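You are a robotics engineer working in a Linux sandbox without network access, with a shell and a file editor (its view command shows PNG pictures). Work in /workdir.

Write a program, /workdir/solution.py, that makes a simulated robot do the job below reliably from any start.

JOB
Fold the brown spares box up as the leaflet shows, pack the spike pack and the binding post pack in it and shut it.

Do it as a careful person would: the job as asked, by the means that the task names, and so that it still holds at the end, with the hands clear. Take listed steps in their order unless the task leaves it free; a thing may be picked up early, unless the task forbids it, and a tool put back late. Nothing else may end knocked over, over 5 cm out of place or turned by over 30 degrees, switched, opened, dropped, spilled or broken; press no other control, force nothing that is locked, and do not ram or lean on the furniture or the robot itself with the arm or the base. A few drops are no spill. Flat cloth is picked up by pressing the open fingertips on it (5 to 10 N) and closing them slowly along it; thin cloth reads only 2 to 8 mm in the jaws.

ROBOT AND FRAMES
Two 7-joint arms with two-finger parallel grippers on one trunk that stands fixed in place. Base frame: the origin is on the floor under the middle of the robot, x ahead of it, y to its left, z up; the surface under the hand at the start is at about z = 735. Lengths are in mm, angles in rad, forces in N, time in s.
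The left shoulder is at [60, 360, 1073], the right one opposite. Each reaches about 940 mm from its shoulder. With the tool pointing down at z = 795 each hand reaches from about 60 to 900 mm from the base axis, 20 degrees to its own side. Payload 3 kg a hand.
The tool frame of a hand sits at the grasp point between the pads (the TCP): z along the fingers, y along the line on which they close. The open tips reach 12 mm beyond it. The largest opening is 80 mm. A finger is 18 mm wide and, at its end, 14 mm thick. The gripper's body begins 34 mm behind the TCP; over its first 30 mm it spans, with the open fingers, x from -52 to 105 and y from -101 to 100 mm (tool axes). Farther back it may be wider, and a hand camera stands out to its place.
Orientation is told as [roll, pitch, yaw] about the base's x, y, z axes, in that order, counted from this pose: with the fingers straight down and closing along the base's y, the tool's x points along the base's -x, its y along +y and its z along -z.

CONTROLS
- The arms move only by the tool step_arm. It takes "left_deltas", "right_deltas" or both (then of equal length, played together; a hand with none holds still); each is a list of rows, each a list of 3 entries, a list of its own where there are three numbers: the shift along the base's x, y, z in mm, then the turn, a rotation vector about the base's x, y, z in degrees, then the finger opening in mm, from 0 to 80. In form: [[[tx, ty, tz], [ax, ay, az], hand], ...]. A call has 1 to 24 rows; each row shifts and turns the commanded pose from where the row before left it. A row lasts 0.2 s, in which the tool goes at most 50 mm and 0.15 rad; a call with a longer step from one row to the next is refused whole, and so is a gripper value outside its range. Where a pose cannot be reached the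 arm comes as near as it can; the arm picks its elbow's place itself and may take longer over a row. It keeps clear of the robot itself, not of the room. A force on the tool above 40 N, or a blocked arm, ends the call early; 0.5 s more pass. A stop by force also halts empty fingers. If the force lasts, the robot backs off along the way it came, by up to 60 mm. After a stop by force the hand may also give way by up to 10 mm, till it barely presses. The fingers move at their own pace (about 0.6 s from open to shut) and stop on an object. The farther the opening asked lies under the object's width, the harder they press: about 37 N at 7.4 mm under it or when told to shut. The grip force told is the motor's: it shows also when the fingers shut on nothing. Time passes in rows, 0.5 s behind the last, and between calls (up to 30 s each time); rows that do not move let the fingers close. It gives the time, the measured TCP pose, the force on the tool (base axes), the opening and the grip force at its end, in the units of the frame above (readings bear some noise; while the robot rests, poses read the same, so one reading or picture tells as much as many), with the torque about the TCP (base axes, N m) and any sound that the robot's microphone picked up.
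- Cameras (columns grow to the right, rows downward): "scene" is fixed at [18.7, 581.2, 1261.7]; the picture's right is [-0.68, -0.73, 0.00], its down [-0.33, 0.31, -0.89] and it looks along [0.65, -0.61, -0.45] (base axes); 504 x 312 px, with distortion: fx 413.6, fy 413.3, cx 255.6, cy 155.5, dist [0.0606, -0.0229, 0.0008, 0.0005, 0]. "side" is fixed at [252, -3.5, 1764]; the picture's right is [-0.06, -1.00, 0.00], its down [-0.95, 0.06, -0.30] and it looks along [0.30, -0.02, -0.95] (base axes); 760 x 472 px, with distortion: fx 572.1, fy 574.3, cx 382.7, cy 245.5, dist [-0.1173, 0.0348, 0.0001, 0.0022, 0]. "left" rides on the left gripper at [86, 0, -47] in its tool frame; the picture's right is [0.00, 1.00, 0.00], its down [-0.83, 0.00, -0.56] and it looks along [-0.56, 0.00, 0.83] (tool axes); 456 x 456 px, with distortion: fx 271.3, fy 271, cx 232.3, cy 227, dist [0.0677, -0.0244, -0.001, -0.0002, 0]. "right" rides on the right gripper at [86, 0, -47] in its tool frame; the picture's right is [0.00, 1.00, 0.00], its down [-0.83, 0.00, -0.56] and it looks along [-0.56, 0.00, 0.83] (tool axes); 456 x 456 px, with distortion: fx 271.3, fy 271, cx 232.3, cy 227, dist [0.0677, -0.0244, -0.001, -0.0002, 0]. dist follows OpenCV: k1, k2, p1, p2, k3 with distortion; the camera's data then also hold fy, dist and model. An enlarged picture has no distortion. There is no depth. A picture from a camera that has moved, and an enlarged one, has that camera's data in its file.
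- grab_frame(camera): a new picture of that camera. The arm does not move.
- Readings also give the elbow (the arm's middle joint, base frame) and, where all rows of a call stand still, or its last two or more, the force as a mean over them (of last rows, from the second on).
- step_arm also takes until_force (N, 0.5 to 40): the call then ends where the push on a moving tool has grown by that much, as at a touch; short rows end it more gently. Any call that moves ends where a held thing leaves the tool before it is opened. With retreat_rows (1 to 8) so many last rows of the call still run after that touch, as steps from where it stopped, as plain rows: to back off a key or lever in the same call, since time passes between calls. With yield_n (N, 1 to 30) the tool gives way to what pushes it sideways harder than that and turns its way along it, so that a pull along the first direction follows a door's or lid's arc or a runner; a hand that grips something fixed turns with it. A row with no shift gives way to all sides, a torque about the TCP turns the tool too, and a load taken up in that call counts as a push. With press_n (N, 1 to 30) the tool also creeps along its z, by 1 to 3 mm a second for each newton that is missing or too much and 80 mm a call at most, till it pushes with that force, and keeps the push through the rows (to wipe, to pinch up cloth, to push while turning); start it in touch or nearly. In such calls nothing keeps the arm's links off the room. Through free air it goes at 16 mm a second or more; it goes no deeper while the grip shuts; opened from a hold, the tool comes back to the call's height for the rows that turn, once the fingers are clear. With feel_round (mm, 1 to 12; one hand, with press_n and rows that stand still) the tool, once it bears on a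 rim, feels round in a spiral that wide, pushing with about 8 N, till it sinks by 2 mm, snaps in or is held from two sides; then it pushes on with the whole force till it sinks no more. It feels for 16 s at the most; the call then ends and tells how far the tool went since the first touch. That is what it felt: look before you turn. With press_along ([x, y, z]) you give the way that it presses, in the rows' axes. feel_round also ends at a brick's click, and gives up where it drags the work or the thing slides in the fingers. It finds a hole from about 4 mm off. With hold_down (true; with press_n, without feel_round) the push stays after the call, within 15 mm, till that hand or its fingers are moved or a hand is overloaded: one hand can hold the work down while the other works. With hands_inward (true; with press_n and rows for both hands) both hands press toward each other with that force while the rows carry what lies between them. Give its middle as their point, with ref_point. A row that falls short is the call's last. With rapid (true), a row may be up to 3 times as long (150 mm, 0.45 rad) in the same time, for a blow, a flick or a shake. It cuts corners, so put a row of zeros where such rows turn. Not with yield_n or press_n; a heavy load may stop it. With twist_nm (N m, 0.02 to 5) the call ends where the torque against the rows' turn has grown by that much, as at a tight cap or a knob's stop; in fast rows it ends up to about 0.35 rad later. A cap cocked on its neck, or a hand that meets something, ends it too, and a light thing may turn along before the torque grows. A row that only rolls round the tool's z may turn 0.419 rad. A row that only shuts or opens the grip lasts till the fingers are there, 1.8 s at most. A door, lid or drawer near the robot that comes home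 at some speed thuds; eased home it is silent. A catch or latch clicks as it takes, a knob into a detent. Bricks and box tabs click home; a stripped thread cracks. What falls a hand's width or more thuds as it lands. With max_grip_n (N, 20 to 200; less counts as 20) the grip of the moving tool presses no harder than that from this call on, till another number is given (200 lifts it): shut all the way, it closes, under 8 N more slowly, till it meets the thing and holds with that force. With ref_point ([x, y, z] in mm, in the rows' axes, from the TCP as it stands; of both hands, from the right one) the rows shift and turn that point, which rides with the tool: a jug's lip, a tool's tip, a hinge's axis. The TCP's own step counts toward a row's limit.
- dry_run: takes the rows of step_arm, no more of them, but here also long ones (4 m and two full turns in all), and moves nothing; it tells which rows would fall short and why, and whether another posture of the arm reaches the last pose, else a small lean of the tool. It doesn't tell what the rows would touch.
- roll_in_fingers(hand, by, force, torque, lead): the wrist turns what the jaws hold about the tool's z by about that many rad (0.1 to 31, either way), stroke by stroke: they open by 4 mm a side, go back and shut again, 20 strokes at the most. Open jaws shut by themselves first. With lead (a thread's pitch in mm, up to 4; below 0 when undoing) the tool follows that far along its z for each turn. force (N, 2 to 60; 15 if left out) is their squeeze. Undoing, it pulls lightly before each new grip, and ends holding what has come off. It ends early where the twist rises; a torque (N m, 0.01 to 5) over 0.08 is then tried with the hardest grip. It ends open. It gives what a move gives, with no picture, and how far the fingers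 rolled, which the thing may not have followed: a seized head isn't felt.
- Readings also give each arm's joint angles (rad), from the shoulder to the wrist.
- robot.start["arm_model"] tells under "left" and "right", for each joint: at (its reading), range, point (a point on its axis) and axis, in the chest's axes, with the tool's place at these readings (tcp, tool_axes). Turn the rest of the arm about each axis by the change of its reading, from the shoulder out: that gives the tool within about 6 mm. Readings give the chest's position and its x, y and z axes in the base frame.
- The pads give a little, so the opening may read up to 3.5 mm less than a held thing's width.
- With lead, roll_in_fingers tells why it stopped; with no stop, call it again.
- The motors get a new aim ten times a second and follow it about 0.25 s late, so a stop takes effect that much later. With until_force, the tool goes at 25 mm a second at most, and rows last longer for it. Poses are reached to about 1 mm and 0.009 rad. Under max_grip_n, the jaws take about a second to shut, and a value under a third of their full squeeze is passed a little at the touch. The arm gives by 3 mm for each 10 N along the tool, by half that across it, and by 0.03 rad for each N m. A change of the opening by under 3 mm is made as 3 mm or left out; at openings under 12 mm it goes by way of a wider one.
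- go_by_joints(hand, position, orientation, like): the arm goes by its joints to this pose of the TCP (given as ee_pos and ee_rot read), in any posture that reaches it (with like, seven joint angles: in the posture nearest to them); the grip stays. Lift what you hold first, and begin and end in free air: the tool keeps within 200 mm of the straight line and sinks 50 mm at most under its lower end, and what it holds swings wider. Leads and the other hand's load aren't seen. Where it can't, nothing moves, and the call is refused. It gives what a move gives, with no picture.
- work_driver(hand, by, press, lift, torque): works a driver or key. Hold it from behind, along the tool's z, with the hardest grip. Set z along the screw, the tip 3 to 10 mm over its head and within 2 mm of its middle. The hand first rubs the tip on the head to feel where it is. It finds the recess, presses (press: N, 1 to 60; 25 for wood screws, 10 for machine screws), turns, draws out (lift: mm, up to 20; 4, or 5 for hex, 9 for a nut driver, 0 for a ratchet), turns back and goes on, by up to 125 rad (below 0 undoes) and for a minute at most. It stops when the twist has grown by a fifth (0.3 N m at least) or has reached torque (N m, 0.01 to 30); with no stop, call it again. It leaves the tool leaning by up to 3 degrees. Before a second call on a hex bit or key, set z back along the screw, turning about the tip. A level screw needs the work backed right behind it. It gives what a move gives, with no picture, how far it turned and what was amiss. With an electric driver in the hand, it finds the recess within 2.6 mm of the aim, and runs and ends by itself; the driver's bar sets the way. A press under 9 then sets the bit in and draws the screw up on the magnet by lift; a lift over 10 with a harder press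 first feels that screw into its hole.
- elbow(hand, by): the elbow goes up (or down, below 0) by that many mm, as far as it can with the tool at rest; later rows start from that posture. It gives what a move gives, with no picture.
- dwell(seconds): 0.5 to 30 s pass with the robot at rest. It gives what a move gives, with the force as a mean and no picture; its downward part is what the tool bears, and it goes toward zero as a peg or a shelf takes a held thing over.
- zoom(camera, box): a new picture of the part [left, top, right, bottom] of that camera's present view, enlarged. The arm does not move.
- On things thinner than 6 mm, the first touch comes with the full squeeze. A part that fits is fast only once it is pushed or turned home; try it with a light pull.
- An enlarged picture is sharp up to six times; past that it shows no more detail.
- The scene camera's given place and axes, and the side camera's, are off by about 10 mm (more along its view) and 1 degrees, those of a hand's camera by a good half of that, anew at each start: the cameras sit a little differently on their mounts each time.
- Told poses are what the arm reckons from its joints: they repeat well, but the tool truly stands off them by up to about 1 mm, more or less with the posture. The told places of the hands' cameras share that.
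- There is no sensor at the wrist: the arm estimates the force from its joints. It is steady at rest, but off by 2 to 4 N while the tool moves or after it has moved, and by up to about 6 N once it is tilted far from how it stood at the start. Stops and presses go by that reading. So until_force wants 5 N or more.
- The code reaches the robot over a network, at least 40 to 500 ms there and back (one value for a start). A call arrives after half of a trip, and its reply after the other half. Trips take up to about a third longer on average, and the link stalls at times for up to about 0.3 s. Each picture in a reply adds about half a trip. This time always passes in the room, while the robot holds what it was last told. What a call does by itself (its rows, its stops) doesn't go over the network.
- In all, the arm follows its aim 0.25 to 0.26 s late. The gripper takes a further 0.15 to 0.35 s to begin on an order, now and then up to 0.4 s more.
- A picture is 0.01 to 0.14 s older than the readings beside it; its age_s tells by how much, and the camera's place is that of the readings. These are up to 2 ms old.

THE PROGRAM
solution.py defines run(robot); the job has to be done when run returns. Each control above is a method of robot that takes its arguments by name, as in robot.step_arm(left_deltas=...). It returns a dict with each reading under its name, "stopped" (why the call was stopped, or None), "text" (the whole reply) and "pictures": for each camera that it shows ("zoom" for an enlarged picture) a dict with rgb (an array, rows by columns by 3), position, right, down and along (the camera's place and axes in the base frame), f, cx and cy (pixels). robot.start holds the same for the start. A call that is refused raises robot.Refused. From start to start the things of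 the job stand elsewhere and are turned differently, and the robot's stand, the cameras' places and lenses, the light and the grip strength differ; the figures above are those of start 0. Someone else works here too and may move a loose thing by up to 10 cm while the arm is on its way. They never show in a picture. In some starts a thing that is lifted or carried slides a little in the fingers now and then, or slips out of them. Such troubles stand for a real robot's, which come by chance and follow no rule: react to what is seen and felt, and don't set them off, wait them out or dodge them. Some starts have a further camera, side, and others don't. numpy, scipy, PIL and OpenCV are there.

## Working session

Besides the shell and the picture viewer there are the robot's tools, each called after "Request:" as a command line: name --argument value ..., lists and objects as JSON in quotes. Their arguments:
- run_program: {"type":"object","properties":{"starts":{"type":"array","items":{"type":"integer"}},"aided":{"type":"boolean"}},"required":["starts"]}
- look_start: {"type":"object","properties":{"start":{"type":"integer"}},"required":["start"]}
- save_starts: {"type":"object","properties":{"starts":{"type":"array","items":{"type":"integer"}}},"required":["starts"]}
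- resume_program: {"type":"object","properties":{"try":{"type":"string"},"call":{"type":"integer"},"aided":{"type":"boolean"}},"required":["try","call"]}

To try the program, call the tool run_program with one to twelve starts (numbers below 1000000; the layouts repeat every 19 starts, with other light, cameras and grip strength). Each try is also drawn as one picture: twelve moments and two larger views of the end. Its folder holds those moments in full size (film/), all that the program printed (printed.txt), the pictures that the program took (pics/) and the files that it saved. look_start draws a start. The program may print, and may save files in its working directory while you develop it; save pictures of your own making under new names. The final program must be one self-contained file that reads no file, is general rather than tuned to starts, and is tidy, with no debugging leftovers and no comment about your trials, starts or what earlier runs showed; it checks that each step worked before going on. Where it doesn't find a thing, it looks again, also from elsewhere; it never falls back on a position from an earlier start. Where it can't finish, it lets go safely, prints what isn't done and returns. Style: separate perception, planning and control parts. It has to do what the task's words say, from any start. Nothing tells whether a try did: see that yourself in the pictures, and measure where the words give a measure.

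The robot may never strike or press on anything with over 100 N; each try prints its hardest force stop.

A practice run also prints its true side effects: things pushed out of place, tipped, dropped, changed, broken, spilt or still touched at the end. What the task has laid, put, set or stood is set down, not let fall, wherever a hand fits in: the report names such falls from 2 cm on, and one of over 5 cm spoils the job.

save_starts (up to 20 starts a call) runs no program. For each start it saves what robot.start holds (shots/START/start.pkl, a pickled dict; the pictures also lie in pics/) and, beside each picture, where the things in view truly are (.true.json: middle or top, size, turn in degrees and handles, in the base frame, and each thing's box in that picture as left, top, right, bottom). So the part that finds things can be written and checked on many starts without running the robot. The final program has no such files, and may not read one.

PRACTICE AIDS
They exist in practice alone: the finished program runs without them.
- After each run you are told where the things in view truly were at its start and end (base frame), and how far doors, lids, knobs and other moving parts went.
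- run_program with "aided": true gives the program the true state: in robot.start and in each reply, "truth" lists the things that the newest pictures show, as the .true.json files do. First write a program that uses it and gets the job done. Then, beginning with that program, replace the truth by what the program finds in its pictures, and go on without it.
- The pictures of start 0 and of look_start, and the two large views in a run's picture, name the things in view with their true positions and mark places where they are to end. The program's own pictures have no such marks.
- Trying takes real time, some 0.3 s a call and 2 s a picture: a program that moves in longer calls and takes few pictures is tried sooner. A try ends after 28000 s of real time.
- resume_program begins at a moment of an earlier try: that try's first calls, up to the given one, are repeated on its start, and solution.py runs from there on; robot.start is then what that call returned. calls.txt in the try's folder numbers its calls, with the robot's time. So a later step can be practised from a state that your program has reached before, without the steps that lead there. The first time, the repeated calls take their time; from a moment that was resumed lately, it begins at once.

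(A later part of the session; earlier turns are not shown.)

View /workdir/v/m.png

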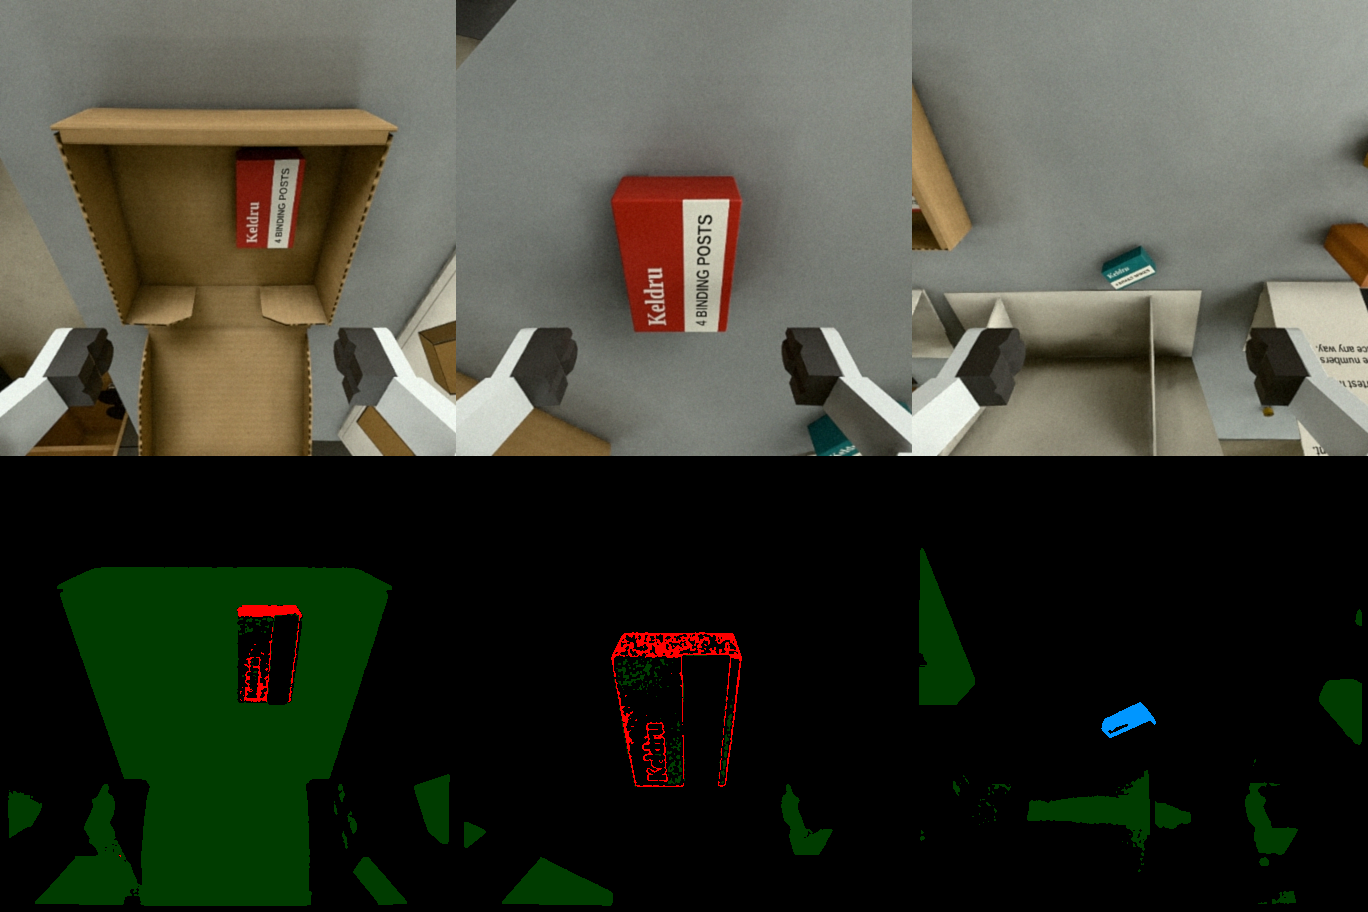

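```bash
cd /workdir && ls && wc -l src/*.py && cat build.py && cat src/a_model.py
```

```text
__pycache__
build.py
core.py
e.py
lay.py
lib.py
lib_aided.py
mk.sh
mont.py
off.py
pics
runs
sh.py
shots
solution.py
src
start0
v
  204 src/a_model.py
  277 src/b_see.py
  384 src/c_plan.py
  147 src/d_ctl.py
  496 src/e_job.py
   43 src/t1.py
   95 src/z_dev.py
 1646 total
"""python3 build.py final | dev [last] | resume RUN STEP [last]"""
import sys,pickle,zlib,base64,glob
parts=['a_model','b_see','c_plan','d_ctl','e_job']
s=''.join(open(f'/workdir/src/{p}.py').read().rstrip('\n')+'\n\n\n' for p in parts).rstrip('\n')+'\n'
open('/workdir/core.py','w').write(s)
mode=sys.argv[1]
if mode!='final':
    res=None; a=sys.argv[2:]
    if mode=='resume':
        d=glob.glob(f'/workdir/runs/{a[0]}*')[0]; i,n,st=pickle.load(open(f'{d}/state{a[1]}.pkl','rb')); a=a[2:]
        res=(i,n,base64.b64encode(zlib.compress(pickle.dumps(st))).decode()); print('try',d.split('/')[-1],'call',n)
    s+=open('/workdir/src/z_dev.py').read()+f'\nLAST={int(a[0]) if a else 99}\nRESUME={res!r}\n'
    import os
    if os.path.exists('/workdir/src/zz_extra.py'): s+=open('/workdir/src/zz_extra.py').read()
open('/workdir/solution.py','w').write(s); compile(s,'solution.py','exec')
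"""Fold the brown spares box up, pack the spike pack and the binding post pack in it, and shut it.

Parts: geometry, the model of the box, perception (hand cameras), planning (poses and paths),
control (rows for the arms) and the job (steps, each checked by a look or by feel).

Box frame: origin in the middle of the box's floor, on the bench; Y toward the front wall, Z up.
Lengths are in mm, angles in degrees, forces in N.
"""
import itertools
import math
import re
from collections import namedtuple

import cv2
import numpy as np
from scipy.optimize import least_squares
from scipy.spatial.transform import Rotation

# ======================================================================== geometry

HANDS = ('left', 'right')
BENCH_Z = 735.0
SHOULDER = {'left': (60.0, 360.0), 'right': (60.0, -360.0)}
DOWN = np.diag([-1.0, 1.0, -1.0])
UP = np.array([0.0, 0.0, 1.0])
TIP = 12.0
FINGER_HALF_WIDTH = 9.0


def vec(*values):
    return np.array(values, float)


def sin(degrees):
    return math.sin(math.radians(degrees))


def cos(degrees):
    return math.cos(math.radians(degrees))


def wrap(degrees, period=360.0):
    return (degrees + period / 2) % period - period / 2


def rot(axis, degrees):
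    axis = np.eye(3)['xyz'.index(axis)] if isinstance(axis, str) else np.asarray(axis, float)
    return cv2.Rodrigues(axis / np.linalg.norm(axis) * math.radians(degrees))[0]


Pose = namedtuple('Pose', 'position axes grip', defaults=(None, None, None))


class Place(namedtuple('Place', 'x y yaw')):
    """Where a thing lies on the bench."""

    @property
    def axes(self):
        return rot('z', self.yaw)

    @property
    def origin(self):
        return vec(self.x, self.y, BENCH_Z)

    def to_base(self, points):
        return np.asarray(points, float) @ self.axes.T + self.origin

    def from_base(self, points):
        return (np.asarray(points, float) - self.origin) @ self.axes

    def carry(self, pose):
        """A tool pose that is given in this frame, in the base frame."""
        return Pose(None if pose.position is None else self.to_base(pose.position),
                    None if pose.axes is None else self.axes @ pose.axes, pose.grip)

    def toward(self, other, share):
        return Place(*(vec(*self) + share * (vec(*other) - vec(*self))))


BASE = Place(0.0, 0.0, 0.0)


def rectangle(x0, x1, y0, y1):
    return [(x0, y0), (x1, y0), (x1, y1), (x0, y1)]


def cuboid(xs, ys, zs):
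    return np.array(list(itertools.product(xs, ys, zs)), float)


# ======================================================================== the box and the packs

CARD = 3.0
SIDE_X, FRONT_Y, BACK_Y, EAR_Y, WING_X = 91.5, 86.7, -86.0, 83.0, 87.0
WALL, WALL_TOP, INNER_WALL, LID, FLAP, WING = 51.3, 7.0, 48.3, 163.0, 43.0, 43.6
LID_Y = -137.0
FLAP_Y = LID_Y - LID
PACK_SIZE = {'binding post pack': (78.0, 48.0, 22.0), 'spike pack': (70.0, 44.0, 22.0)}

Panel = namedtuple('Panel', 'parent hinge outward outlines')


def side_name(sx):
    return 'far side' if sx > 0 else 'near side'


def ear_name(sx, sy):
    return ('far' if sx > 0 else 'near') + (' front ear' if sy > 0 else ' back ear')


def wing_name(sx):
    return 'far wing' if sx > 0 else 'near wing'


def make_panels():
    """The flat blank: convex outlines, each panel hinged on one that is listed before it."""
    top_y = FRONT_Y + WALL
    inner_y = top_y + WALL_TOP
    end_y = inner_y + INNER_WALL
    panels = {
        'floor': Panel(None, None, None, [rectangle(-SIDE_X, SIDE_X, BACK_Y, FRONT_Y)]),
        'front wall': Panel('floor', (0, FRONT_Y), (0, 1), [rectangle(-93, 93, FRONT_Y, top_y)]),
        'wall top': Panel('front wall', (0, top_y), (0, 1), [rectangle(-89, 89, top_y, inner_y)]),
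        'inner wall': Panel('wall top', (0, inner_y), (0, 1), [rectangle(-86, 86, inner_y, end_y),
                                                               rectangle(34, 67, end_y, end_y + 3),
                                                               rectangle(-67, -34, end_y, end_y + 3)]),
        'back wall': Panel('floor', (0, BACK_Y), (0, -1), [rectangle(-92, 92, LID_Y, BACK_Y)]),
        'lid': Panel('back wall', (0, LID_Y), (0, -1), [rectangle(-88, 88, FLAP_Y, LID_Y)]),
        'flap': Panel('lid', (0, FLAP_Y), (0, -1),
                      [[(-82.5, FLAP_Y), (82.5, FLAP_Y), (70.5, FLAP_Y - FLAP), (-70.5, FLAP_Y - FLAP)]]),
    }
    ear = [(95, EAR_Y), (140.5, EAR_Y), (140.5, 122), (131.5, 143), (95, 143)]
    wing = [(WING_X, -145), (97, -147), (105, -152), (114, -163), (123, -177), (WING_X + WING, -192),
            (WING_X + WING, -279), (WING_X, -295)]
    for sx in (1, -1):
        panels[side_name(sx)] = Panel('floor', (sx * SIDE_X, 0), (sx, 0),
                                      [rectangle(sx * SIDE_X, sx * (SIDE_X + WALL), -84, 84)])
        panels[wing_name(sx)] = Panel('lid', (sx * WING_X, 0), (sx, 0), [[(sx * x, y) for x, y in wing]])
        for sy in (1, -1):
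            panels[ear_name(sx, sy)] = Panel(side_name(sx), (0, sy * EAR_Y), (0, sy),
                                             [[(sx * x, sy * y) for x, y in ear]])
    return panels


PANELS = make_panels()
CREASES = [name for name in PANELS if name != 'floor']


def panel_frames(folds):
    """For each panel the turn and shift that take it from the flat blank to these crease angles."""
    frames = {'floor': (np.eye(3), np.zeros(3))}
    for name in CREASES:
        panel = PANELS[name]
        turn = rot((panel.outward[1], -panel.outward[0], 0), folds[name])
        hinge = vec(*panel.hinge, CARD / 2)
        axes, shift = frames[panel.parent]
        frames[name] = (axes @ turn, axes @ (hinge - turn @ hinge) + shift)
    return frames


def panel_solids(place, folds):
    """The corners of each convex piece of card, in the base frame."""
    for name, (axes, shift) in panel_frames(folds).items():
        for outline in PANELS[name].outlines:
            corners = vec(*[(x, y, z) for x, y in outline for z in (0, CARD)])
            yield place.to_base(corners @ axes.T + shift)


def make_rim_samples(spacing=4.0):
    """Points on both rims of every panel: panel number, point, direction of the rim, the two faces' normals."""
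    rows = []
    for number, panel in enumerate(PANELS.values()):
        for outline in panel.outlines:
            corners = vec(*[(x, y, 0) for x, y in outline])
            for a, b in zip(corners, np.roll(corners, -1, axis=0)):
                length = np.linalg.norm(b - a)
                along = (b - a) / length
                cut = np.cross(along, UP)
                cut *= np.sign(cut @ (a - corners.mean(axis=0)))
                for s, face in itertools.product(np.arange(3.0, length - 2.9, spacing), (0, 1)):
                    rows.append((number, a + s * along + face * CARD * UP, along, cut, (2 * face - 1) * UP))
    return [np.array(column) for column in zip(*rows)]


RIM_PANEL, RIM_POINT, RIM_ALONG, RIM_CUT, RIM_FACE = make_rim_samples()


def rim_frames(place, folds, which):
    """The turn and shift, into the base frame, of the rim samples with these numbers."""
    frames = panel_frames(folds)
    axes = place.axes @ np.array([frames[name][0] for name in PANELS])
    shifts = place.to_base([frames[name][1] for name in PANELS])
    return axes[RIM_PANEL[which]], shifts[RIM_PANEL[which]]


def turned(axes, vectors):
    return np.einsum('nij,nj->ni', axes, vectors)


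def rim_points(place, folds, which):
    axes, shifts = rim_frames(place, folds, which)
    return turned(axes, RIM_POINT[which]) + shifts
```

```bash
cd /workdir && cat src/c_plan.py
```

```text
# ======================================================================== planning

Stroke = namedtuple('Stroke', 'poses step turn push rest wait guard in_air',
                    defaults=(40.0, 8.0, None, 0, 0.0, None, False))
Stroke.__doc__ = """Poses walked in one go, at most step mm and turn degrees a row.

push: the force that the tool is to put on the work; rest: still rows behind them; wait: seconds behind them;
guard: the force that ends the stroke; in_air: it ends clear of everything."""

REACH = 765.0
FINGER = 15.0
CREEP_TIME = 8.0


def flight(*poses, step=40.0):
    return Stroke(poses, step, in_air=True)


def gripping(opening, rest=0, wait=0.0):
    return Stroke([Pose(grip=opening)], rest=rest, wait=wait)


def tool(point, axes, grip=None, at=(0, 0, TIP)):
    """The pose that puts this point of the tool, by default the middle between its tips, on that point."""
    return Pose(vec(*point) - axes @ vec(*at), axes, grip)


def outward(hand, lean=0.0):
    """Fingers down and closing along X; the camera, and the lean, are away from the other hand."""
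    sign = -1 if hand == 'left' else 1
    return rot('x', sign * lean) @ rot('z', sign * 90) @ DOWN


def ray(angle):
    """The direction, as (inward, up), of a panel that is folded by this angle."""
    return vec(-cos(angle), sin(angle))


def outer_face(*links):
    """The spot on the outside of a chain of panels; each link is (length, fold)."""
    spot, angle = vec(0, CARD / 2), 0.0
    for length, fold in links:
        angle += fold
        spot = spot + length * ray(angle)
    return spot + CARD / 2 * ray(angle - 90)


def stretch(hand, point):
    return math.dist(SHOULDER[hand], point[:2])


class Crease(namedtuple('Crease', 'hinge inward length axes')):
    """A crease on the bench and a hand that closes across it. Spots are (inward of the hinge, up)."""

    def outer_pad(self, spot, opening, tilt=0.0):
        inward = vec(*self.inward, 0)
        turn = rot(np.cross(UP, inward), tilt)
        middle = vec(*self.hinge, spot[1]) + inward * spot[0] + turn @ inward * opening / 2
        return tool(middle, turn @ self.axes, opening)

    def inner_pad(self, spot, opening):
        return self.outer_pad((spot[0] - opening, spot[1]), opening)

    def hover(self, height=70.0):
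        return self.outer_pad((-self.length - 7, height), self.length + 14)


def side_crease(sx):
    return Crease((sx * SIDE_X, 20), (-sx, 0), WALL, outward('right'))


def wing_crease(sx):
    return Crease((sx * WING_X, -243), (-sx, 0), WING, outward('right', 4))


FLAP_CREASE = Crease((0, FLAP_Y), (0, 1), FLAP, DOWN)
INNER_WALL_CREASE = Crease((0, 141.5), (0, -1), 51.8, DOWN)

Hold = namedtuple('Hold', 'hand spot lean opening force')
INNER_WALL_HOLD = Hold('left', (0, 163), 5, 70, 21.0)
EARS_HOLD = Hold('right', (0, -125), 8, 80, 18.0)
WINGS_HOLD = Hold('left', (0, -134), 4, 80, 23.0)
LOOKOUT = {'left': tool((0, 140, 170), outward('left'), 80), 'right': tool((0, -225, 190), outward('right'), 80)}
SURVEY_POINTS = (((420, 190, 270), (420, -220, 270)), ((560, 120, 270), (560, -300, 270)),
                 ((330, 100, 300), (330, -320, 300)))
CALIBRATION_POSES = ((tool((-90, 150, 130), DOWN), tool((-60, -200, 150), DOWN)),
                     (tool((-40, 120, 250), outward('left')), tool((0, -150, 120), outward('right'))),
                     (tool((-40, 130, 130), outward('left')), LOOKOUT['right']))


def hold_pose(hold, height):
    """The open fingertips this high over the card."""
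    return tool((*hold.spot, CARD + FINGER_HALF_WIDTH * sin(hold.lean) + height), outward(hold.hand, hold.lean),
                hold.opening)


def slide_poses(height):
    return {'left': tool((-35, 160, height), outward('left'), 40), 'right': tool((0, -120, height), outward('right'), 40)}


def work_place(place, edge, reaches):
    """The nearest square place at which the hands reach these points, clear of the bench's edge or well over it."""
    x = edge + 170 if edge + 170 <= 620 else edge + 113
    rows = np.arange(-400.0, 200.0, 2.0)
    excess = [max(REACH, *[stretch(hand, (x + dx, y + dy)) for hand, dx, dy in reaches]) for y in rows]
    return Place(x, float(rows[np.argmin(10 * vec(*excess) + np.abs(rows - place.y))]), 0.0)


TRAY_REACHES = (('right', 113, 20), ('left', 110, 116), ('left', 24, 12))
LID_REACHES = (('left', 0, -134), ('right', 112, -243))


def plan_first_bend(crease, behind, angles):
    """Lift a flat panel's edge: one pad on the edge, the other finger pressing behind the crease, and tilt."""
    length, opening = crease.length, crease.length + behind
    crease = crease._replace(hinge=vec(*crease.hinge) + crease.inward)
    press = vec(0, 0, -26)
    lever = press + 9 * vec(*crease.inward, 0)

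    def beside(gap, height):
        return crease.outer_pad((-length - gap, height), opening, -2)

    def pinch(angle, squeeze=7):
        inward, up = outer_face((length, angle))
        rise, run = up - CARD, behind + FINGER - inward
        span = math.hypot(rise, run) - FINGER
        tilt = math.degrees(math.atan2(rise, run if rise > 0 else opening))
        return crease.outer_pad((inward, up + 0.9), span, tilt)._replace(grip=span - squeeze)

    eased = pinch(0.42 * angles[-1])
    return [flight(beside(6, 45), beside(6, 8), step=25),
            Stroke([beside(6, 0.5), beside(0, 0.5)], 3),
            Stroke([pinch(0, 0)], 3, push=press),
            Stroke([pinch(0)], push=lever, rest=3),
            Stroke([pinch(angle) for angle in angles], 3, 2, push=lever),
            Stroke([eased], 4, 4),
            Stroke([Pose(eased.position + 2 * UP, None, opening + 14)], rest=2)]


def plan_fold(crease, now, top, opening):
    """Sweep a bent panel over with the outer pad and keep it there, as the card springs back a good third."""
    length = crease.length

    def spot(angle):
        if angle <= 90:
            return outer_face((length - 3.5 * math.sqrt(abs(cos(angle))), angle)) - (0, 7)
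        return outer_face((length - 7 - 5 * min(1.0, (angle - 90) / 60), angle))

    def pad(place, tilt=0.0):
        return crease.outer_pad(place, opening, tilt)

    first = max(14.0, now - 12)
    outside = (min(spot(first)[0], outer_face((length, now))[0]) - 8, spot(first)[1] - (2 if first < 20 else 0))
    rising = [pad(spot(angle), -3) for angle in np.linspace(first, 82, 8)] if first < 82 else []
    return [flight(pad((outside[0], length + 18), -3), pad((outside[0], outside[1] + 16), -3), step=20),
            Stroke([pad(outside, -3)] + rising, 4),
            Stroke([pad(spot(angle)) for angle in np.linspace(90, min(top, 140), 6)], 5),
            Stroke([pad(spot(angle)) for angle in np.linspace(min(top, 140), top, 4)], 2, wait=CREEP_TIME),
            flight(*[pad(spot(angle)) for angle in np.arange(top, 89, -12)], pad((-22, length - 9)),
                   pad((-42, length - 12)), pad((-42, length + 28)), step=9)]


def ear_pose(hand, sx, sy, inward, beyond, opening=48, height=17):
    return tool((sx * (SIDE_X - inward), sy * (84 + beyond), height), outward(hand), opening)


def plan_ear(hand, sx, sy):
    """Turn an ear in with the outer pad, then pinch it against its side with the other one."""
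    def at(*spots):
        return [ear_pose(hand, sx, sy, *spot) for spot in spots]

    return [flight(*at((-18, 32, 64, 80), (-18, 32, 64)), step=25),
            Stroke(at((4, 40), (42, 40), (58, 24), (62, 6)), 7),
            Stroke(at((58, 66), (-6, 66)), 15),
            Stroke(at((-6, 40), (-2, 14), (9, -2), (10, -24)), 7),
            gripping(27, wait=CREEP_TIME),
            gripping(48, rest=2),
            flight(*at((10, -10), (10, 22), (10, 22, 48, 80)), step=12)]


def side_grip_pose(x, height, grip=None):
    return tool((x, -42, height), outward('right', 15), grip)


def plan_side_grip():
    """The right hand takes the near side and bears down on it."""
    return [flight(side_grip_pose(-95, 85, 44), side_grip_pose(-95, 40), step=25),
            Stroke([side_grip_pose(-SIDE_X, 28)], 8), gripping(16, rest=3), gripping(0, rest=5),
            Stroke([side_grip_pose(-SIDE_X, 23)], 3, rest=2)]


def front_crease(x):
    return Crease((x, FRONT_Y), (0, -1), WALL, DOWN)


def on_inner_wall(wall, top, inner, radius):
    return outer_face((WALL, wall), (WALL_TOP, top), (radius, inner))


def plan_front_wall():
    """Ramp the front wall up by the inner wall's end, and bend the inner wall inward."""
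    def pad(wall, bend, radius, tilt=0.0, x=24, short=0.0):
        spot = on_inner_wall(wall, bend / 2, bend / 2, radius) - short * ray(90 - tilt)
        return front_crease(x).outer_pad(spot, 70, -tilt)

    def low(inward, height):
        return front_crease(0).outer_pad((inward, height), 70, -3)

    under_end = [pad(wall, bend, INNER_WALL, tilt, 0, 9) for wall, bend, tilt in
                 ((2, 20, 6), (7, 28, 15), (13, 34, 24), (20, 38, 25))]
    on_face = [pad(*args) for args in ((30, 42, 39, 25, 0), (40, 44, 38, 20, 8), (52, 46, 37, 10, 16), (62, 48, 36),
                                       (72, 48, 36), (85, 48, 36))]
    return [flight(low(-114, 20), step=25),
            Stroke([low(-114, 1.5), low(-104, 1.5)], 5),
            Stroke(under_end + on_face, 5),
            Stroke([pad(90, bend, 36) for bend in (55, 70, 85)], 5, wait=6),
            Stroke([pad(wall, bend, 36) for wall, bend in ((80, 70), (60, 55), (40, 35))], 12),
            flight(front_crease(24).inner_pad((-75, 125), 50), step=25)]


def plan_roll_over():
    """Roll the inner wall over with the inner finger while the outer one backs the front wall."""
    crease = front_crease(24)

    def closing(spot, slack):
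        return Stroke([crease.inner_pad(spot, spot[0] + slack)], 4, rest=2)

    by_heel = [crease.inner_pad(on_inner_wall(*args) - (FINGER, 0), 50) for args in
               ((45, 38, 7, 36), (55, 44, 8, 36), (70, 53, 9, 36), (85, 64, 11, 37), (90, 72, 13, 37))]
    return [flight(crease.inner_pad((-75, 125), 50), crease.inner_pad((-75, 72), 50), step=25),
            Stroke(by_heel + [crease.inner_pad(on_inner_wall(90, 83, 15, 23), 50)], 5),
            *[closing(on_inner_wall(90, *args), 1.5) for args in ((93.5, 16.5, 25), (100, 25, 28))],
            *[closing(on_inner_wall(90, 98, *args), 2.5) for args in ((26, 33), (35, 39), (46, 42), (55, 42))],
            *[Stroke([crease.outer_pad((-1.5, 14.5), opening)], 4, rest=3) for opening in (22, 17, 12)],
            gripping(0, rest=4)]


def wall_pinch(height, opening=10.0, tilt=1.0):
    return front_crease(24).outer_pad((-1.5, height), opening, tilt)._replace(grip=0)


def plan_tab_slide():
    """Rock the pinch outward, which lifts the tabs off the floor and lets the walls close, and back."""
    return [Stroke([wall_pinch(14.5, opening, tilt)], 4, 2, rest=3)
            for opening, tilt in ((18, -3), (14, -6), (10, -4), (10, 0), (10, 3))]


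def on_lid(wall, lid, radius=LID):
    """A point in the middle of the lid's outside."""
    inward, up = outer_face((BACK_Y - LID_Y, wall), (radius, lid))
    return vec(0, BACK_Y + inward, up)


def wall_top_pose(height, lean):
    return tool((0, 88, height), outward('left', lean), 40, at=(FINGER_HALF_WIDTH, 0, TIP))


def plan_wall_top_hold(lean):
    return [flight(wall_top_pose(110, lean), wall_top_pose(62, lean), step=25), Stroke([wall_top_pose(50, lean)], 3)]


def plan_lid_lift(flap):
    """Take the standing flap, and lift lid and back wall by it far enough for a finger to get under the lid."""
    def at(wall, lid, fold, grip=None):
        point = on_lid(wall, lid) - vec(0, *CARD / 2 * ray(wall + lid - 90)) + vec(0, *18 * ray(wall + lid + fold))
        return tool(point, rot('x', 90 - wall - lid - fold) @ DOWN, grip)

    leaning = rot('x', 15) @ DOWN
    return [flight(tool((0, -330, 110), leaning, 50), tool((0, -318, 45), leaning), step=25),
            Stroke([at(0, 0, flap)], 8), gripping(0, rest=2),
            Stroke([at(*args) for args in ((3, 8, 72), (10, 14, 68), (20, 18, 63), (30, 20, 58), (40, 21, 54),
                                           (50, 22, 52))], 10, wait=5),
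            Stroke([at(40, 18, 54), at(28, 10, 54)], 10), gripping(40, rest=2),
            flight(Pose(at(28, 10, 54).position + 60 * UP))]


def lid_push(point, lean, overlap=0.0):
    return tool(point, outward('right', lean), 40, at=(-FINGER_HALF_WIDTH, 0, TIP - overlap))


def plan_lid_raise():
    """Push the lid from behind till the back wall stands."""
    by_end = [lid_push(on_lid(wall, lid, 162), 22, 14) for wall, lid in ((15, 13), (22, 15), (32, 18), (45, 22))]
    by_face = [lid_push(on_lid(*args), 15) for args in ((55, 25, 148), (68, 28, 140), (80, 30, 125), (90, 35, 110))]
    return [flight(lid_push((0, -335, 170), 22, 14), lid_push((0, -315, 85), 22, 14), step=25),
            Stroke(by_end + by_face, 10)]


def plan_lid_lowering():
    """Bring the lid down till its wings are in, and turn the hand to lie along it."""
    def square_on(angle, radius, yaw, grip=72):
        return tool(on_lid(89, angle - 89, radius), rot('x', 180 - angle) @ rot('z', yaw) @ DOWN, grip)

    return [Stroke([lid_push(on_lid(90, lid, 105), 15) for lid in (45, 52, 58)], 8),
            Stroke([square_on(152, 100, 90, 40), square_on(158, 100, 90, 40)], 6),
            Stroke([square_on(158, 70 + yaw / 3, yaw) for yaw in range(75, -1, -15)], 8),
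            Stroke([square_on(158, 24, 0)], 8, in_air=True)]


def straddle(tilt, y=-89.5, height=44.0):
    """One finger backs the back wall; the other, on the lid, sets how far it is down."""
    return tool((0, y, height), rot('x', tilt) @ DOWN, 72, at=(0, -36, TIP))


def flap_push(y, height, lean):
    return tool((0, y, height), outward('left', lean), 40, at=(-FINGER_HALF_WIDTH, 0, TIP))


def plan_tucking():
    """The left hand sweeps the flap's tip behind the front wall, the right one lets the lid down."""
    sweep = [flap_push(*args) for args in ((100, 66, 0), (92, 64, 3), (84, 62, 8), (78, 61, 12), (73, 61, 12))]
    return [('right', [Stroke([straddle(29, -95, 43), straddle(29)], 3, 3)]),
            ('left', [flight(flap_push(118, 110, 0), flap_push(112, 68, 0), step=25), Stroke(sweep, 3)]),
            ('right', [Stroke([straddle(tilt)], turn=2) for tilt in (25, 21, 17)]),
            ('left', [Stroke([flap_push(90, 64, 12)], 6)]),
            ('right', [Stroke([straddle(tilt)], turn=2) for tilt in (13, 9, 6)]),
            ('left', [flight(flap_push(130, 130, 12), step=30)]),
            ('right', [flight(straddle(6, -96, 52), step=4), flight(straddle(6, -96, 150))])]


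PACK_SPOT = {'binding post pack': Place(31.0, 20.0, -90.0), 'spike pack': Place(-31.0, -35.0, -90.0)}


def pack_pose(place, height, grip=None, lean=None):
    """The left hand across a pack at this place. It leans toward its shoulder where the pack is far from it."""
    lean = pack_lean(place) if lean is None else lean
    return tool((place.x, place.y, height), lean @ rot('z', place.yaw) @ DOWN, grip)


def pack_lean(place):
    away = vec(*place[:2]) - SHOULDER['left']
    return rot((away[1], -away[0], 0), float(np.clip((np.linalg.norm(away) - REACH) / 4.5, 0, 22)))


def facing_robot(place):
    """Of the two ways to name a pack's turn, the one with which the camera is toward the robot or the left."""
    return place._replace(yaw=wrap(place.yaw + 30, 180) - 30)


def gap_to(area, points):
    """How far these points stay outside a rectangle (half width, from, to); below 0 inside."""
    half, low, high = area
    return np.maximum(np.abs(points[..., 0]) - half, np.maximum(low - points[..., 1], points[..., 1] - high)).min(axis=-1)


BLANK_AREAS = ((155, -355, 155), (105, -355, 208))
FOLDING_AREAS = ((178, -380, 172), (105, -380, 232))
TRAY_AREA = (130, -380, 128)


def room_needed(now, tray_place, lid_place):
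    """The areas, each with its frame, that the card and the fingers will pass over."""
    shares = np.linspace(0, 1, 6)
    return ([(now.toward(tray_place, share), area) for share in shares for area in BLANK_AREAS]
            + [(tray_place, area) for area in FOLDING_AREAS]
            + [(tray_place.toward(lid_place, share), TRAY_AREA) for share in shares])


def pack_rim(name, place):
    length, width, _ = PACK_SIZE[name]
    return place.to_base(cuboid(np.linspace(-length / 2, length / 2, 4), (-width / 2, 0, width / 2), (0,)))


def room_left(rims, needed):
    return np.min([gap_to(area, frame.from_base(rims)) for frame, area in needed], axis=0)


def parking_place(name, place, needed, bench, others, farthest):
    """The nearest place for a pack that is out of the way, within reach, and with room for the hand round it."""
    places = [Place(x, y, yaw) for x in np.arange(bench.edge + 60, farthest, 12.0)
              for y in np.arange(-100.0, 460.0, 12.0) for yaw in (0.0, -90.0)]
    centres = vec(*[p[:2] for p in places])
    margins = [room_left(np.array([pack_rim(name, p) for p in places]), needed) - 18,
               REACH - 15 - np.linalg.norm(centres - SHOULDER['left'], axis=1),
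               bench.room(centres) - 125,
               *[np.linalg.norm(centres - other[:2], axis=1) - 115 for other in others]]
    cost = np.linalg.norm(centres - place[:2], axis=1) - 20 * np.minimum(margins, 0).sum(axis=0)
    return places[int(np.argmin(cost))]


LID_LOOKOUT = tool((0, 190, 200), outward('left', 15), 80)
LID_STATES = [(wall, lid) for wall in (0, 10, 20, 35, 50, 65, 88) for lid in (0, 10, 25, 40, 55, 75, 92)]
```

```bash
cd /workdir && cat src/d_ctl.py src/z_dev.py
```

```text
# ======================================================================== control

GRIP_LIMIT = 21.0
GIVE = 0.40


class Trouble(Exception):
    """A move was stopped, or a step did not give what it should."""


class Arms:
    """Plays strokes as rows and keeps track of what the arms were told."""

    def __init__(self, robot):
        self.robot = robot
        self.reading = robot.start
        self.aim = {hand: Pose(grip=float(np.clip(round(self.opening(hand)), 0, 80))) for hand in HANDS}
        self.clicks = 0
        self.anchor(*HANDS)

    def pose(self, hand):
        axes = Rotation.from_euler('xyz', self.reading[hand + '_ee_rot']).as_matrix() @ DOWN
        return Pose(vec(*self.reading[hand + '_ee_pos']), axes)

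    def force(self, hand):
        return vec(*self.reading[hand + '_force'])

    def opening(self, hand):
        return self.reading[hand + '_opening']

    def anchor(self, *hands):
        """Count further moves from the measured pose: right in free air, and after a stop."""
        for hand in hands:
            self.aim[hand] = self.pose(hand)._replace(grip=self.aim[hand].grip)

    def note(self, reading):
        self.reading = reading
        self.clicks += ' '.join(re.findall(r'heard:.*', reading['text'])).count('click')

    def wait(self, seconds):
        self.note(self.robot.dwell(seconds=seconds))

    def stages(self, paths, step, turn):
        """Cut the hands' paths, which are walked side by side, into poses one row apart."""
        last = {hand: self.aim[hand] for hand in paths}
        stages = []
        for poses in zip(*paths.values()):
            legs = {}
            for hand, pose in zip(paths, poses):
                start = last[hand]
                last[hand] = Pose(*(old if new is None else new for old, new in zip(start, pose)))
                legs[hand] = (start, last[hand].position - start.position,
                              Rotation.from_matrix(last[hand].axes @ start.axes.T).as_rotvec())
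            count = max(max(math.ceil(np.linalg.norm(shift) / step), math.ceil(math.degrees(np.linalg.norm(spin)) / turn))
                        for _, shift, spin in legs.values())
            for share in np.linspace(0, 1, max(count, 1) + 1)[1:]:
                stages.append({hand: Pose(start.position + share * shift, cv2.Rodrigues(share * spin)[0] @ start.axes,
                                          last[hand].grip) for hand, (start, shift, spin) in legs.items()})
        return stages

    def play(self, stages, guard):
        arguments = {'until_force': guard} if guard else {}
        for stage in stages:
            for hand, pose in stage.items():
                spin = Rotation.from_matrix(pose.axes @ self.aim[hand].axes.T).as_rotvec(degrees=True)
                arguments.setdefault(hand + '_deltas', []).append(
                    [(pose.position - self.aim[hand].position).tolist(), spin.tolist(), float(np.clip(pose.grip, 0, 80))])
                self.aim[hand] = pose
        self.note(self.robot.step_arm(max_grip_n=GRIP_LIMIT, **arguments))
        return self.reading['stopped']

    def move(self, paths, step=40.0, turn=8.0, guard=None):
        """Walk paths in the base frame. Card that slips off a finger stops a call; the move then goes on."""
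        stages = self.stages(paths, step, turn)
        for _ in range(6):
            stopped = None
            while stages and not (stopped := self.play(stages[:24], guard)):
                stages = stages[24:]
            if not stopped:
                return
            idle = {hand: self.aim[hand] for hand in HANDS if hand not in paths}
            self.anchor(*HANDS)
            if 'left the tool' not in stopped:
                raise Trouble(stopped)
            row = re.search(r'stopped in row (\d+)', self.reading['text'])
            stages = [{**idle, **stage} for stage in stages[min(int(row.group(1)) if row else 1, len(stages)) - 1:]]
            stages[:1] = self.stages({hand: [pose] for hand, pose in stages[0].items()}, step, turn)
        raise Trouble('the move was stopped again and again')

    @staticmethod
    def give(hand, pose, force):
        """How far the arm gives under this force: the aim has to lie that much deeper."""
        out = vec(*(pose.position[:2] - SHOULDER[hand]), 0)
        out /= np.linalg.norm(out)
        frame = np.column_stack([out, np.cross(UP, out), UP])
        return frame @ vec((0.39, 0, 0.126), (0, 0.5, 0), (0.126, 0, 0.42)) @ frame.T @ force

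    def follow(self, hand, place, strokes):
        """Play strokes that are planned in the frame of this place."""
        for stroke in strokes:
            poses = [place.carry(pose) for pose in stroke.poses]
            if stroke.push is not None:
                poses = [pose._replace(position=pose.position + self.give(hand, pose, place.axes @ stroke.push))
                         for pose in poses]
            self.move({hand: poses + [Pose()] * stroke.rest}, stroke.step, stroke.turn, stroke.guard)
            if stroke.wait:
                self.wait(stroke.wait)
            if stroke.in_air:
                self.anchor(hand)

    def fly(self, place, poses):
        """Both hands, or one, through free air."""
        self.move({hand: [place.carry(pose)] for hand, pose in poses.items()})
        self.anchor(*poses)

    def shift(self, hand, offset, step=3.0):
        self.move({hand: [Pose(self.aim[hand].position + offset), Pose(), Pose()]}, step)

    def rise(self, hand, height):
        """Straight up, till the fingertips are at least this high over the bench."""
        position = self.aim[hand].position
        if position[2] < BENCH_Z + TIP + height:
            self.move({hand: [Pose(vec(*position[:2], BENCH_Z + TIP + height))]}, 25)
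            self.anchor(hand)

    def bear_down(self, hand, place, pose, force):
        """From just above, press on what lies at this pose, and trim the push by feel."""
        unloaded = self.force(hand)[2]
        self.follow(hand, place, [Stroke([pose], 3, push=-force * UP, rest=2)])
        for _ in range(2):
            missing = force - (self.force(hand)[2] - unloaded)
            if abs(missing) < 2.5:
                return
            self.shift(hand, -UP * np.clip(GIVE * missing, -4, 4))
        if self.force(hand)[2] - unloaded < force / 2:
            raise Trouble('the hand found nothing to press on')

    def solids(self, seen_from):
        for hand in HANDS:
            pose = self.pose(hand)
            for solid in hand_solids(self.opening(hand), hand != seen_from):
                yield solid @ pose.axes.T + pose.position

    def picture(self, hand):
        return self.robot.grab_frame(camera=hand)['pictures'][hand]




# ======================================================================== DEV HARNESS
import pickle, base64, time, traceback
SH={'left side':'far side','right side':'near side','left front ear':'far front ear','right front ear':'near front ear','left back ear':'far back ear','right back ear':'near back ear','front wall':'front wall','wall top':'wall top','inner wall':'inner wall','back wall':'back wall','lid':'lid','lid flap':'flap','left lid wing':'far wing','right lid wing':'near wing'}
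AB={'far side':'FS','near side':'NS','far front ear':'FF','near front ear':'NF','far back ear':'FB','near back ear':'NB','front wall':'FW','wall top':'WT','inner wall':'IW','back wall':'BW','lid':'LID','flap':'FL','far wing':'FWG','near wing':'NWG'}
PIV={'far side':(91.5,0),'near side':(-91.5,0),'front wall':(0,86.7),'back wall':(0,-86),'lid':(0,-137),'flap':(0,-300),'wall top':(0,138),'inner wall':(0,145),'far wing':(87,-220),'near wing':(-87,-220)}
_print=print
LOG=open('log.txt','w')
def print(*a): _print(*a); log('PRINT',*a)
def log(*a): _print(*a,file=LOG); LOG.flush()
class Spy:
    def __init__(s,r,n0): s.r=r; s.Refused=r.Refused; s.n=n0; s.T={}; s.fresh=set(); s.start=r.start; s.job=None; s.clock=0; s.note(r.start)
    def note(s,r):
        s.fresh=set(); s.clock=r.get('clock',s.clock)
        for t in r.get('truth') or []:
            k=t['name'].replace('brown spares box ',''); k=SH.get(k,k); s.T[k]=t; s.fresh.add(k)
    def true_place(s):
        T=s.T
        if 'brown spares box' not in T: return None
        a=[(0,0.3)]; w=[T['brown spares box']['centre'][:2]]
        for k,p in PIV.items():
            if k in s.fresh and T[k]['pivot'][2]<738.5: a.append(p); w.append(T[k]['pivot'][:2])
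        a=np.array(a,float); w=np.array(w,float); da=a-a.mean(0); dw=w-w.mean(0); y0=T['brown spares box']['yaw']-180
        H=np.array([np.sum(da*dw),np.sum(da[:,0]*dw[:,1]-da[:,1]*dw[:,0])])+1e4*vec(cos(y0),sin(y0))
        yaw=math.degrees(math.atan2(H[1],H[0]))
        return Place(*(w.mean(0)-rot('z',yaw)[:2,:2]@a.mean(0)),yaw)
    def ang(s): return ' '.join(f"{AB[k]}{'=' if k in s.fresh else '~'}{s.T[k]['now']:.0f}" for k in AB if k in s.T and abs(s.T[k]['now'])>1.5)
    def __getattr__(s,name):
        f=getattr(s.r,name)
        def g(**k):
            r=f(**k); s.n+=1; s.note(r)
            if name in('step_arm','dwell'):
                p=s.true_place() or s.job.box.place or BASE; out=f'[{s.n}] {r["clock"]:.0f}s'
                for h in HANDS:
                    if h+'_deltas' in k or name=='dwell':
                        R=Rotation.from_euler('xyz',r[h+'_ee_rot']).as_matrix()@DOWN
                        q=p.from_base(vec(*r[h+'_ee_pos'])+R[:,2]*12); F=p.axes.T@vec(*r[h+'_force'])
                        out+=' %s(%.0f,%.0f,%.1f) F%.0f,%.0f,%.0f w%.0f g%.0f'%(h[0].upper(),*q,*F,r[h+'_opening'],r[h+'_grasp_force'])
                log('   ',out,'|',s.ang(),'| box %.0f %.0f %.1f'%p)
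                for ln in r['text'].split('\n'):
                    if re.search('stopped|heard|out of reach|short',ln) and 'stops so far' not in ln: log('    !!',ln[:170])
            return r
        return g
class DevJob(Job):
    def __init__(s,r): super().__init__(r); s.spy=r; r.job=s; s.meta=[]
    def view(s,hand):
        v=super().view(hand); v.n=s.spy.n
        s.meta.append(dict(n=s.spy.n,hand=hand,solids=np.array(list(s.arms.solids(hand))),mount=s.cameras[hand].mount.copy(),cast=s.cameras[hand].cast,place=s.box.place and tuple(s.box.place),folds=dict(s.box.folds),doubt=dict(s.box.doubt),true=s.spy.true_place() and tuple(s.spy.true_place()),tf={k:s.spy.T[k]['now'] for k in AB if k in s.spy.T},packs={k:(*s.spy.T[k]['centre'],s.spy.T[k]['yaw']) for k in PACK_SIZE if k in s.spy.T}))
        return v
    def report(s,tag):
        t=s.spy.true_place(); p=s.box.place
        e='err %.1f %.1f %.1f'%(p.x-t.x,p.y-t.y,p.yaw-t.yaw) if t and p else ''
        fo=' '.join(f"{AB[k]}{s.box.folds[k]:.0f}"+(f"/{s.spy.T[k]['now']:.0f}" if k in s.spy.T else '') for k in AB if s.box.doubt[k]>0)
        log(f'  [{s.spy.n}] {tag} at %.0f %.0f %.1f'%(p or BASE),e,'q',' '.join('%.2f'%q for q in QS),fo); QS.clear()
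    def look(s,hands,*c):
        try: return super().look(hands,*c)
        finally: s.report('LOOK '+''.join(h[0] for h in hands))
    def see_pack(s,v,name):
        f=super().see_pack(v,name); r=find_pack(v,name); t=s.spy.T.get(name)
        if r: log('    pack',v.n,name[:5],np.round((f or r)[0]),'miss %.1f'%(f or r)[1],'OK' if f else 'no',t and (t['centre'],wrap(t['yaw'],180)))
        return f
QS=[]
_fit=BoxEstimate.fit
def fit(self,*a,**k):
    q=_fit(self,*a,**k); QS.append(q); return q
BoxEstimate.fit=fit
def get_state(j): return dict(cams={h:(c.mount,c.cast) for h,c in j.cameras.items()},place=j.box.place and tuple(j.box.place),folds=j.box.folds,doubt=j.box.doubt,bench=j.bench and (j.bench.edge,np.minimum(j.bench.distance,250).astype(np.uint8)),packs={k:tuple(v) for k,v in j.packs.items()},holding={h:(v if isinstance(v,str) else tuple(v)) for h,v in j.holding.items()},aim={h:tuple(v) for h,v in j.arms.aim.items()},T=j.spy.T)
def set_state(j,d):
    for h,(m,c) in d['cams'].items(): j.cameras[h].mount,j.cameras[h].cast=m,c
    j.box.place=Place(*d['place']); j.box.folds=d['folds']; j.box.doubt=d['doubt']
    j.bench=Bench.__new__(Bench); j.bench.edge,j.bench.distance=d['bench'][0],d['bench'][1].astype(float)
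    j.packs={k:Place(*v) for k,v in d['packs'].items()}; j.holding={h:(v if isinstance(v,str) else Hold(*v)) for h,v in d['holding'].items()}
    j.arms.aim={h:Pose(*v) for h,v in d['aim'].items()}; j.spy.T={**d['T'],**j.spy.T}
def run(robot):
    import zlib
    first,n0=(RESUME[0],RESUME[1]) if RESUME else (0,0)
    spy=Spy(robot,n0)
    if 'left_ee_pos' not in spy.start: spy.start=robot.dwell(seconds=.5); spy.n+=1
    job=DevJob(spy)
    if RESUME: set_state(job,pickle.loads(zlib.decompress(base64.b64decode(RESUME[2]))))
    steps=job.steps()
    try:
        for i,(name,step) in enumerate(steps):
            if i<first: continue
            if i>LAST: break
            if i: pickle.dump((i,spy.n,get_state(job)),open(f'state{i}.pkl','wb'))
            log(f'==== {i} {name} call {spy.n}'); step(); job.report('end of step')
            if i==0: log('  edge',job.bench.edge,'mounts',[c.mount.round(1) for c in job.cameras.values()],'tray',job.tray_place(),'lid',job.lid_place())
        else: print('DONE',spy.clock); job.back_off()
    except (Trouble,robot.Refused) as e:
        print(f'FAILED in {i} {name}: {e}'[:200]); job.back_off()
    except Exception:
        print(traceback.format_exc()[-700:])
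    finally: pickle.dump(job.meta,open('meta.pkl','wb'))
```

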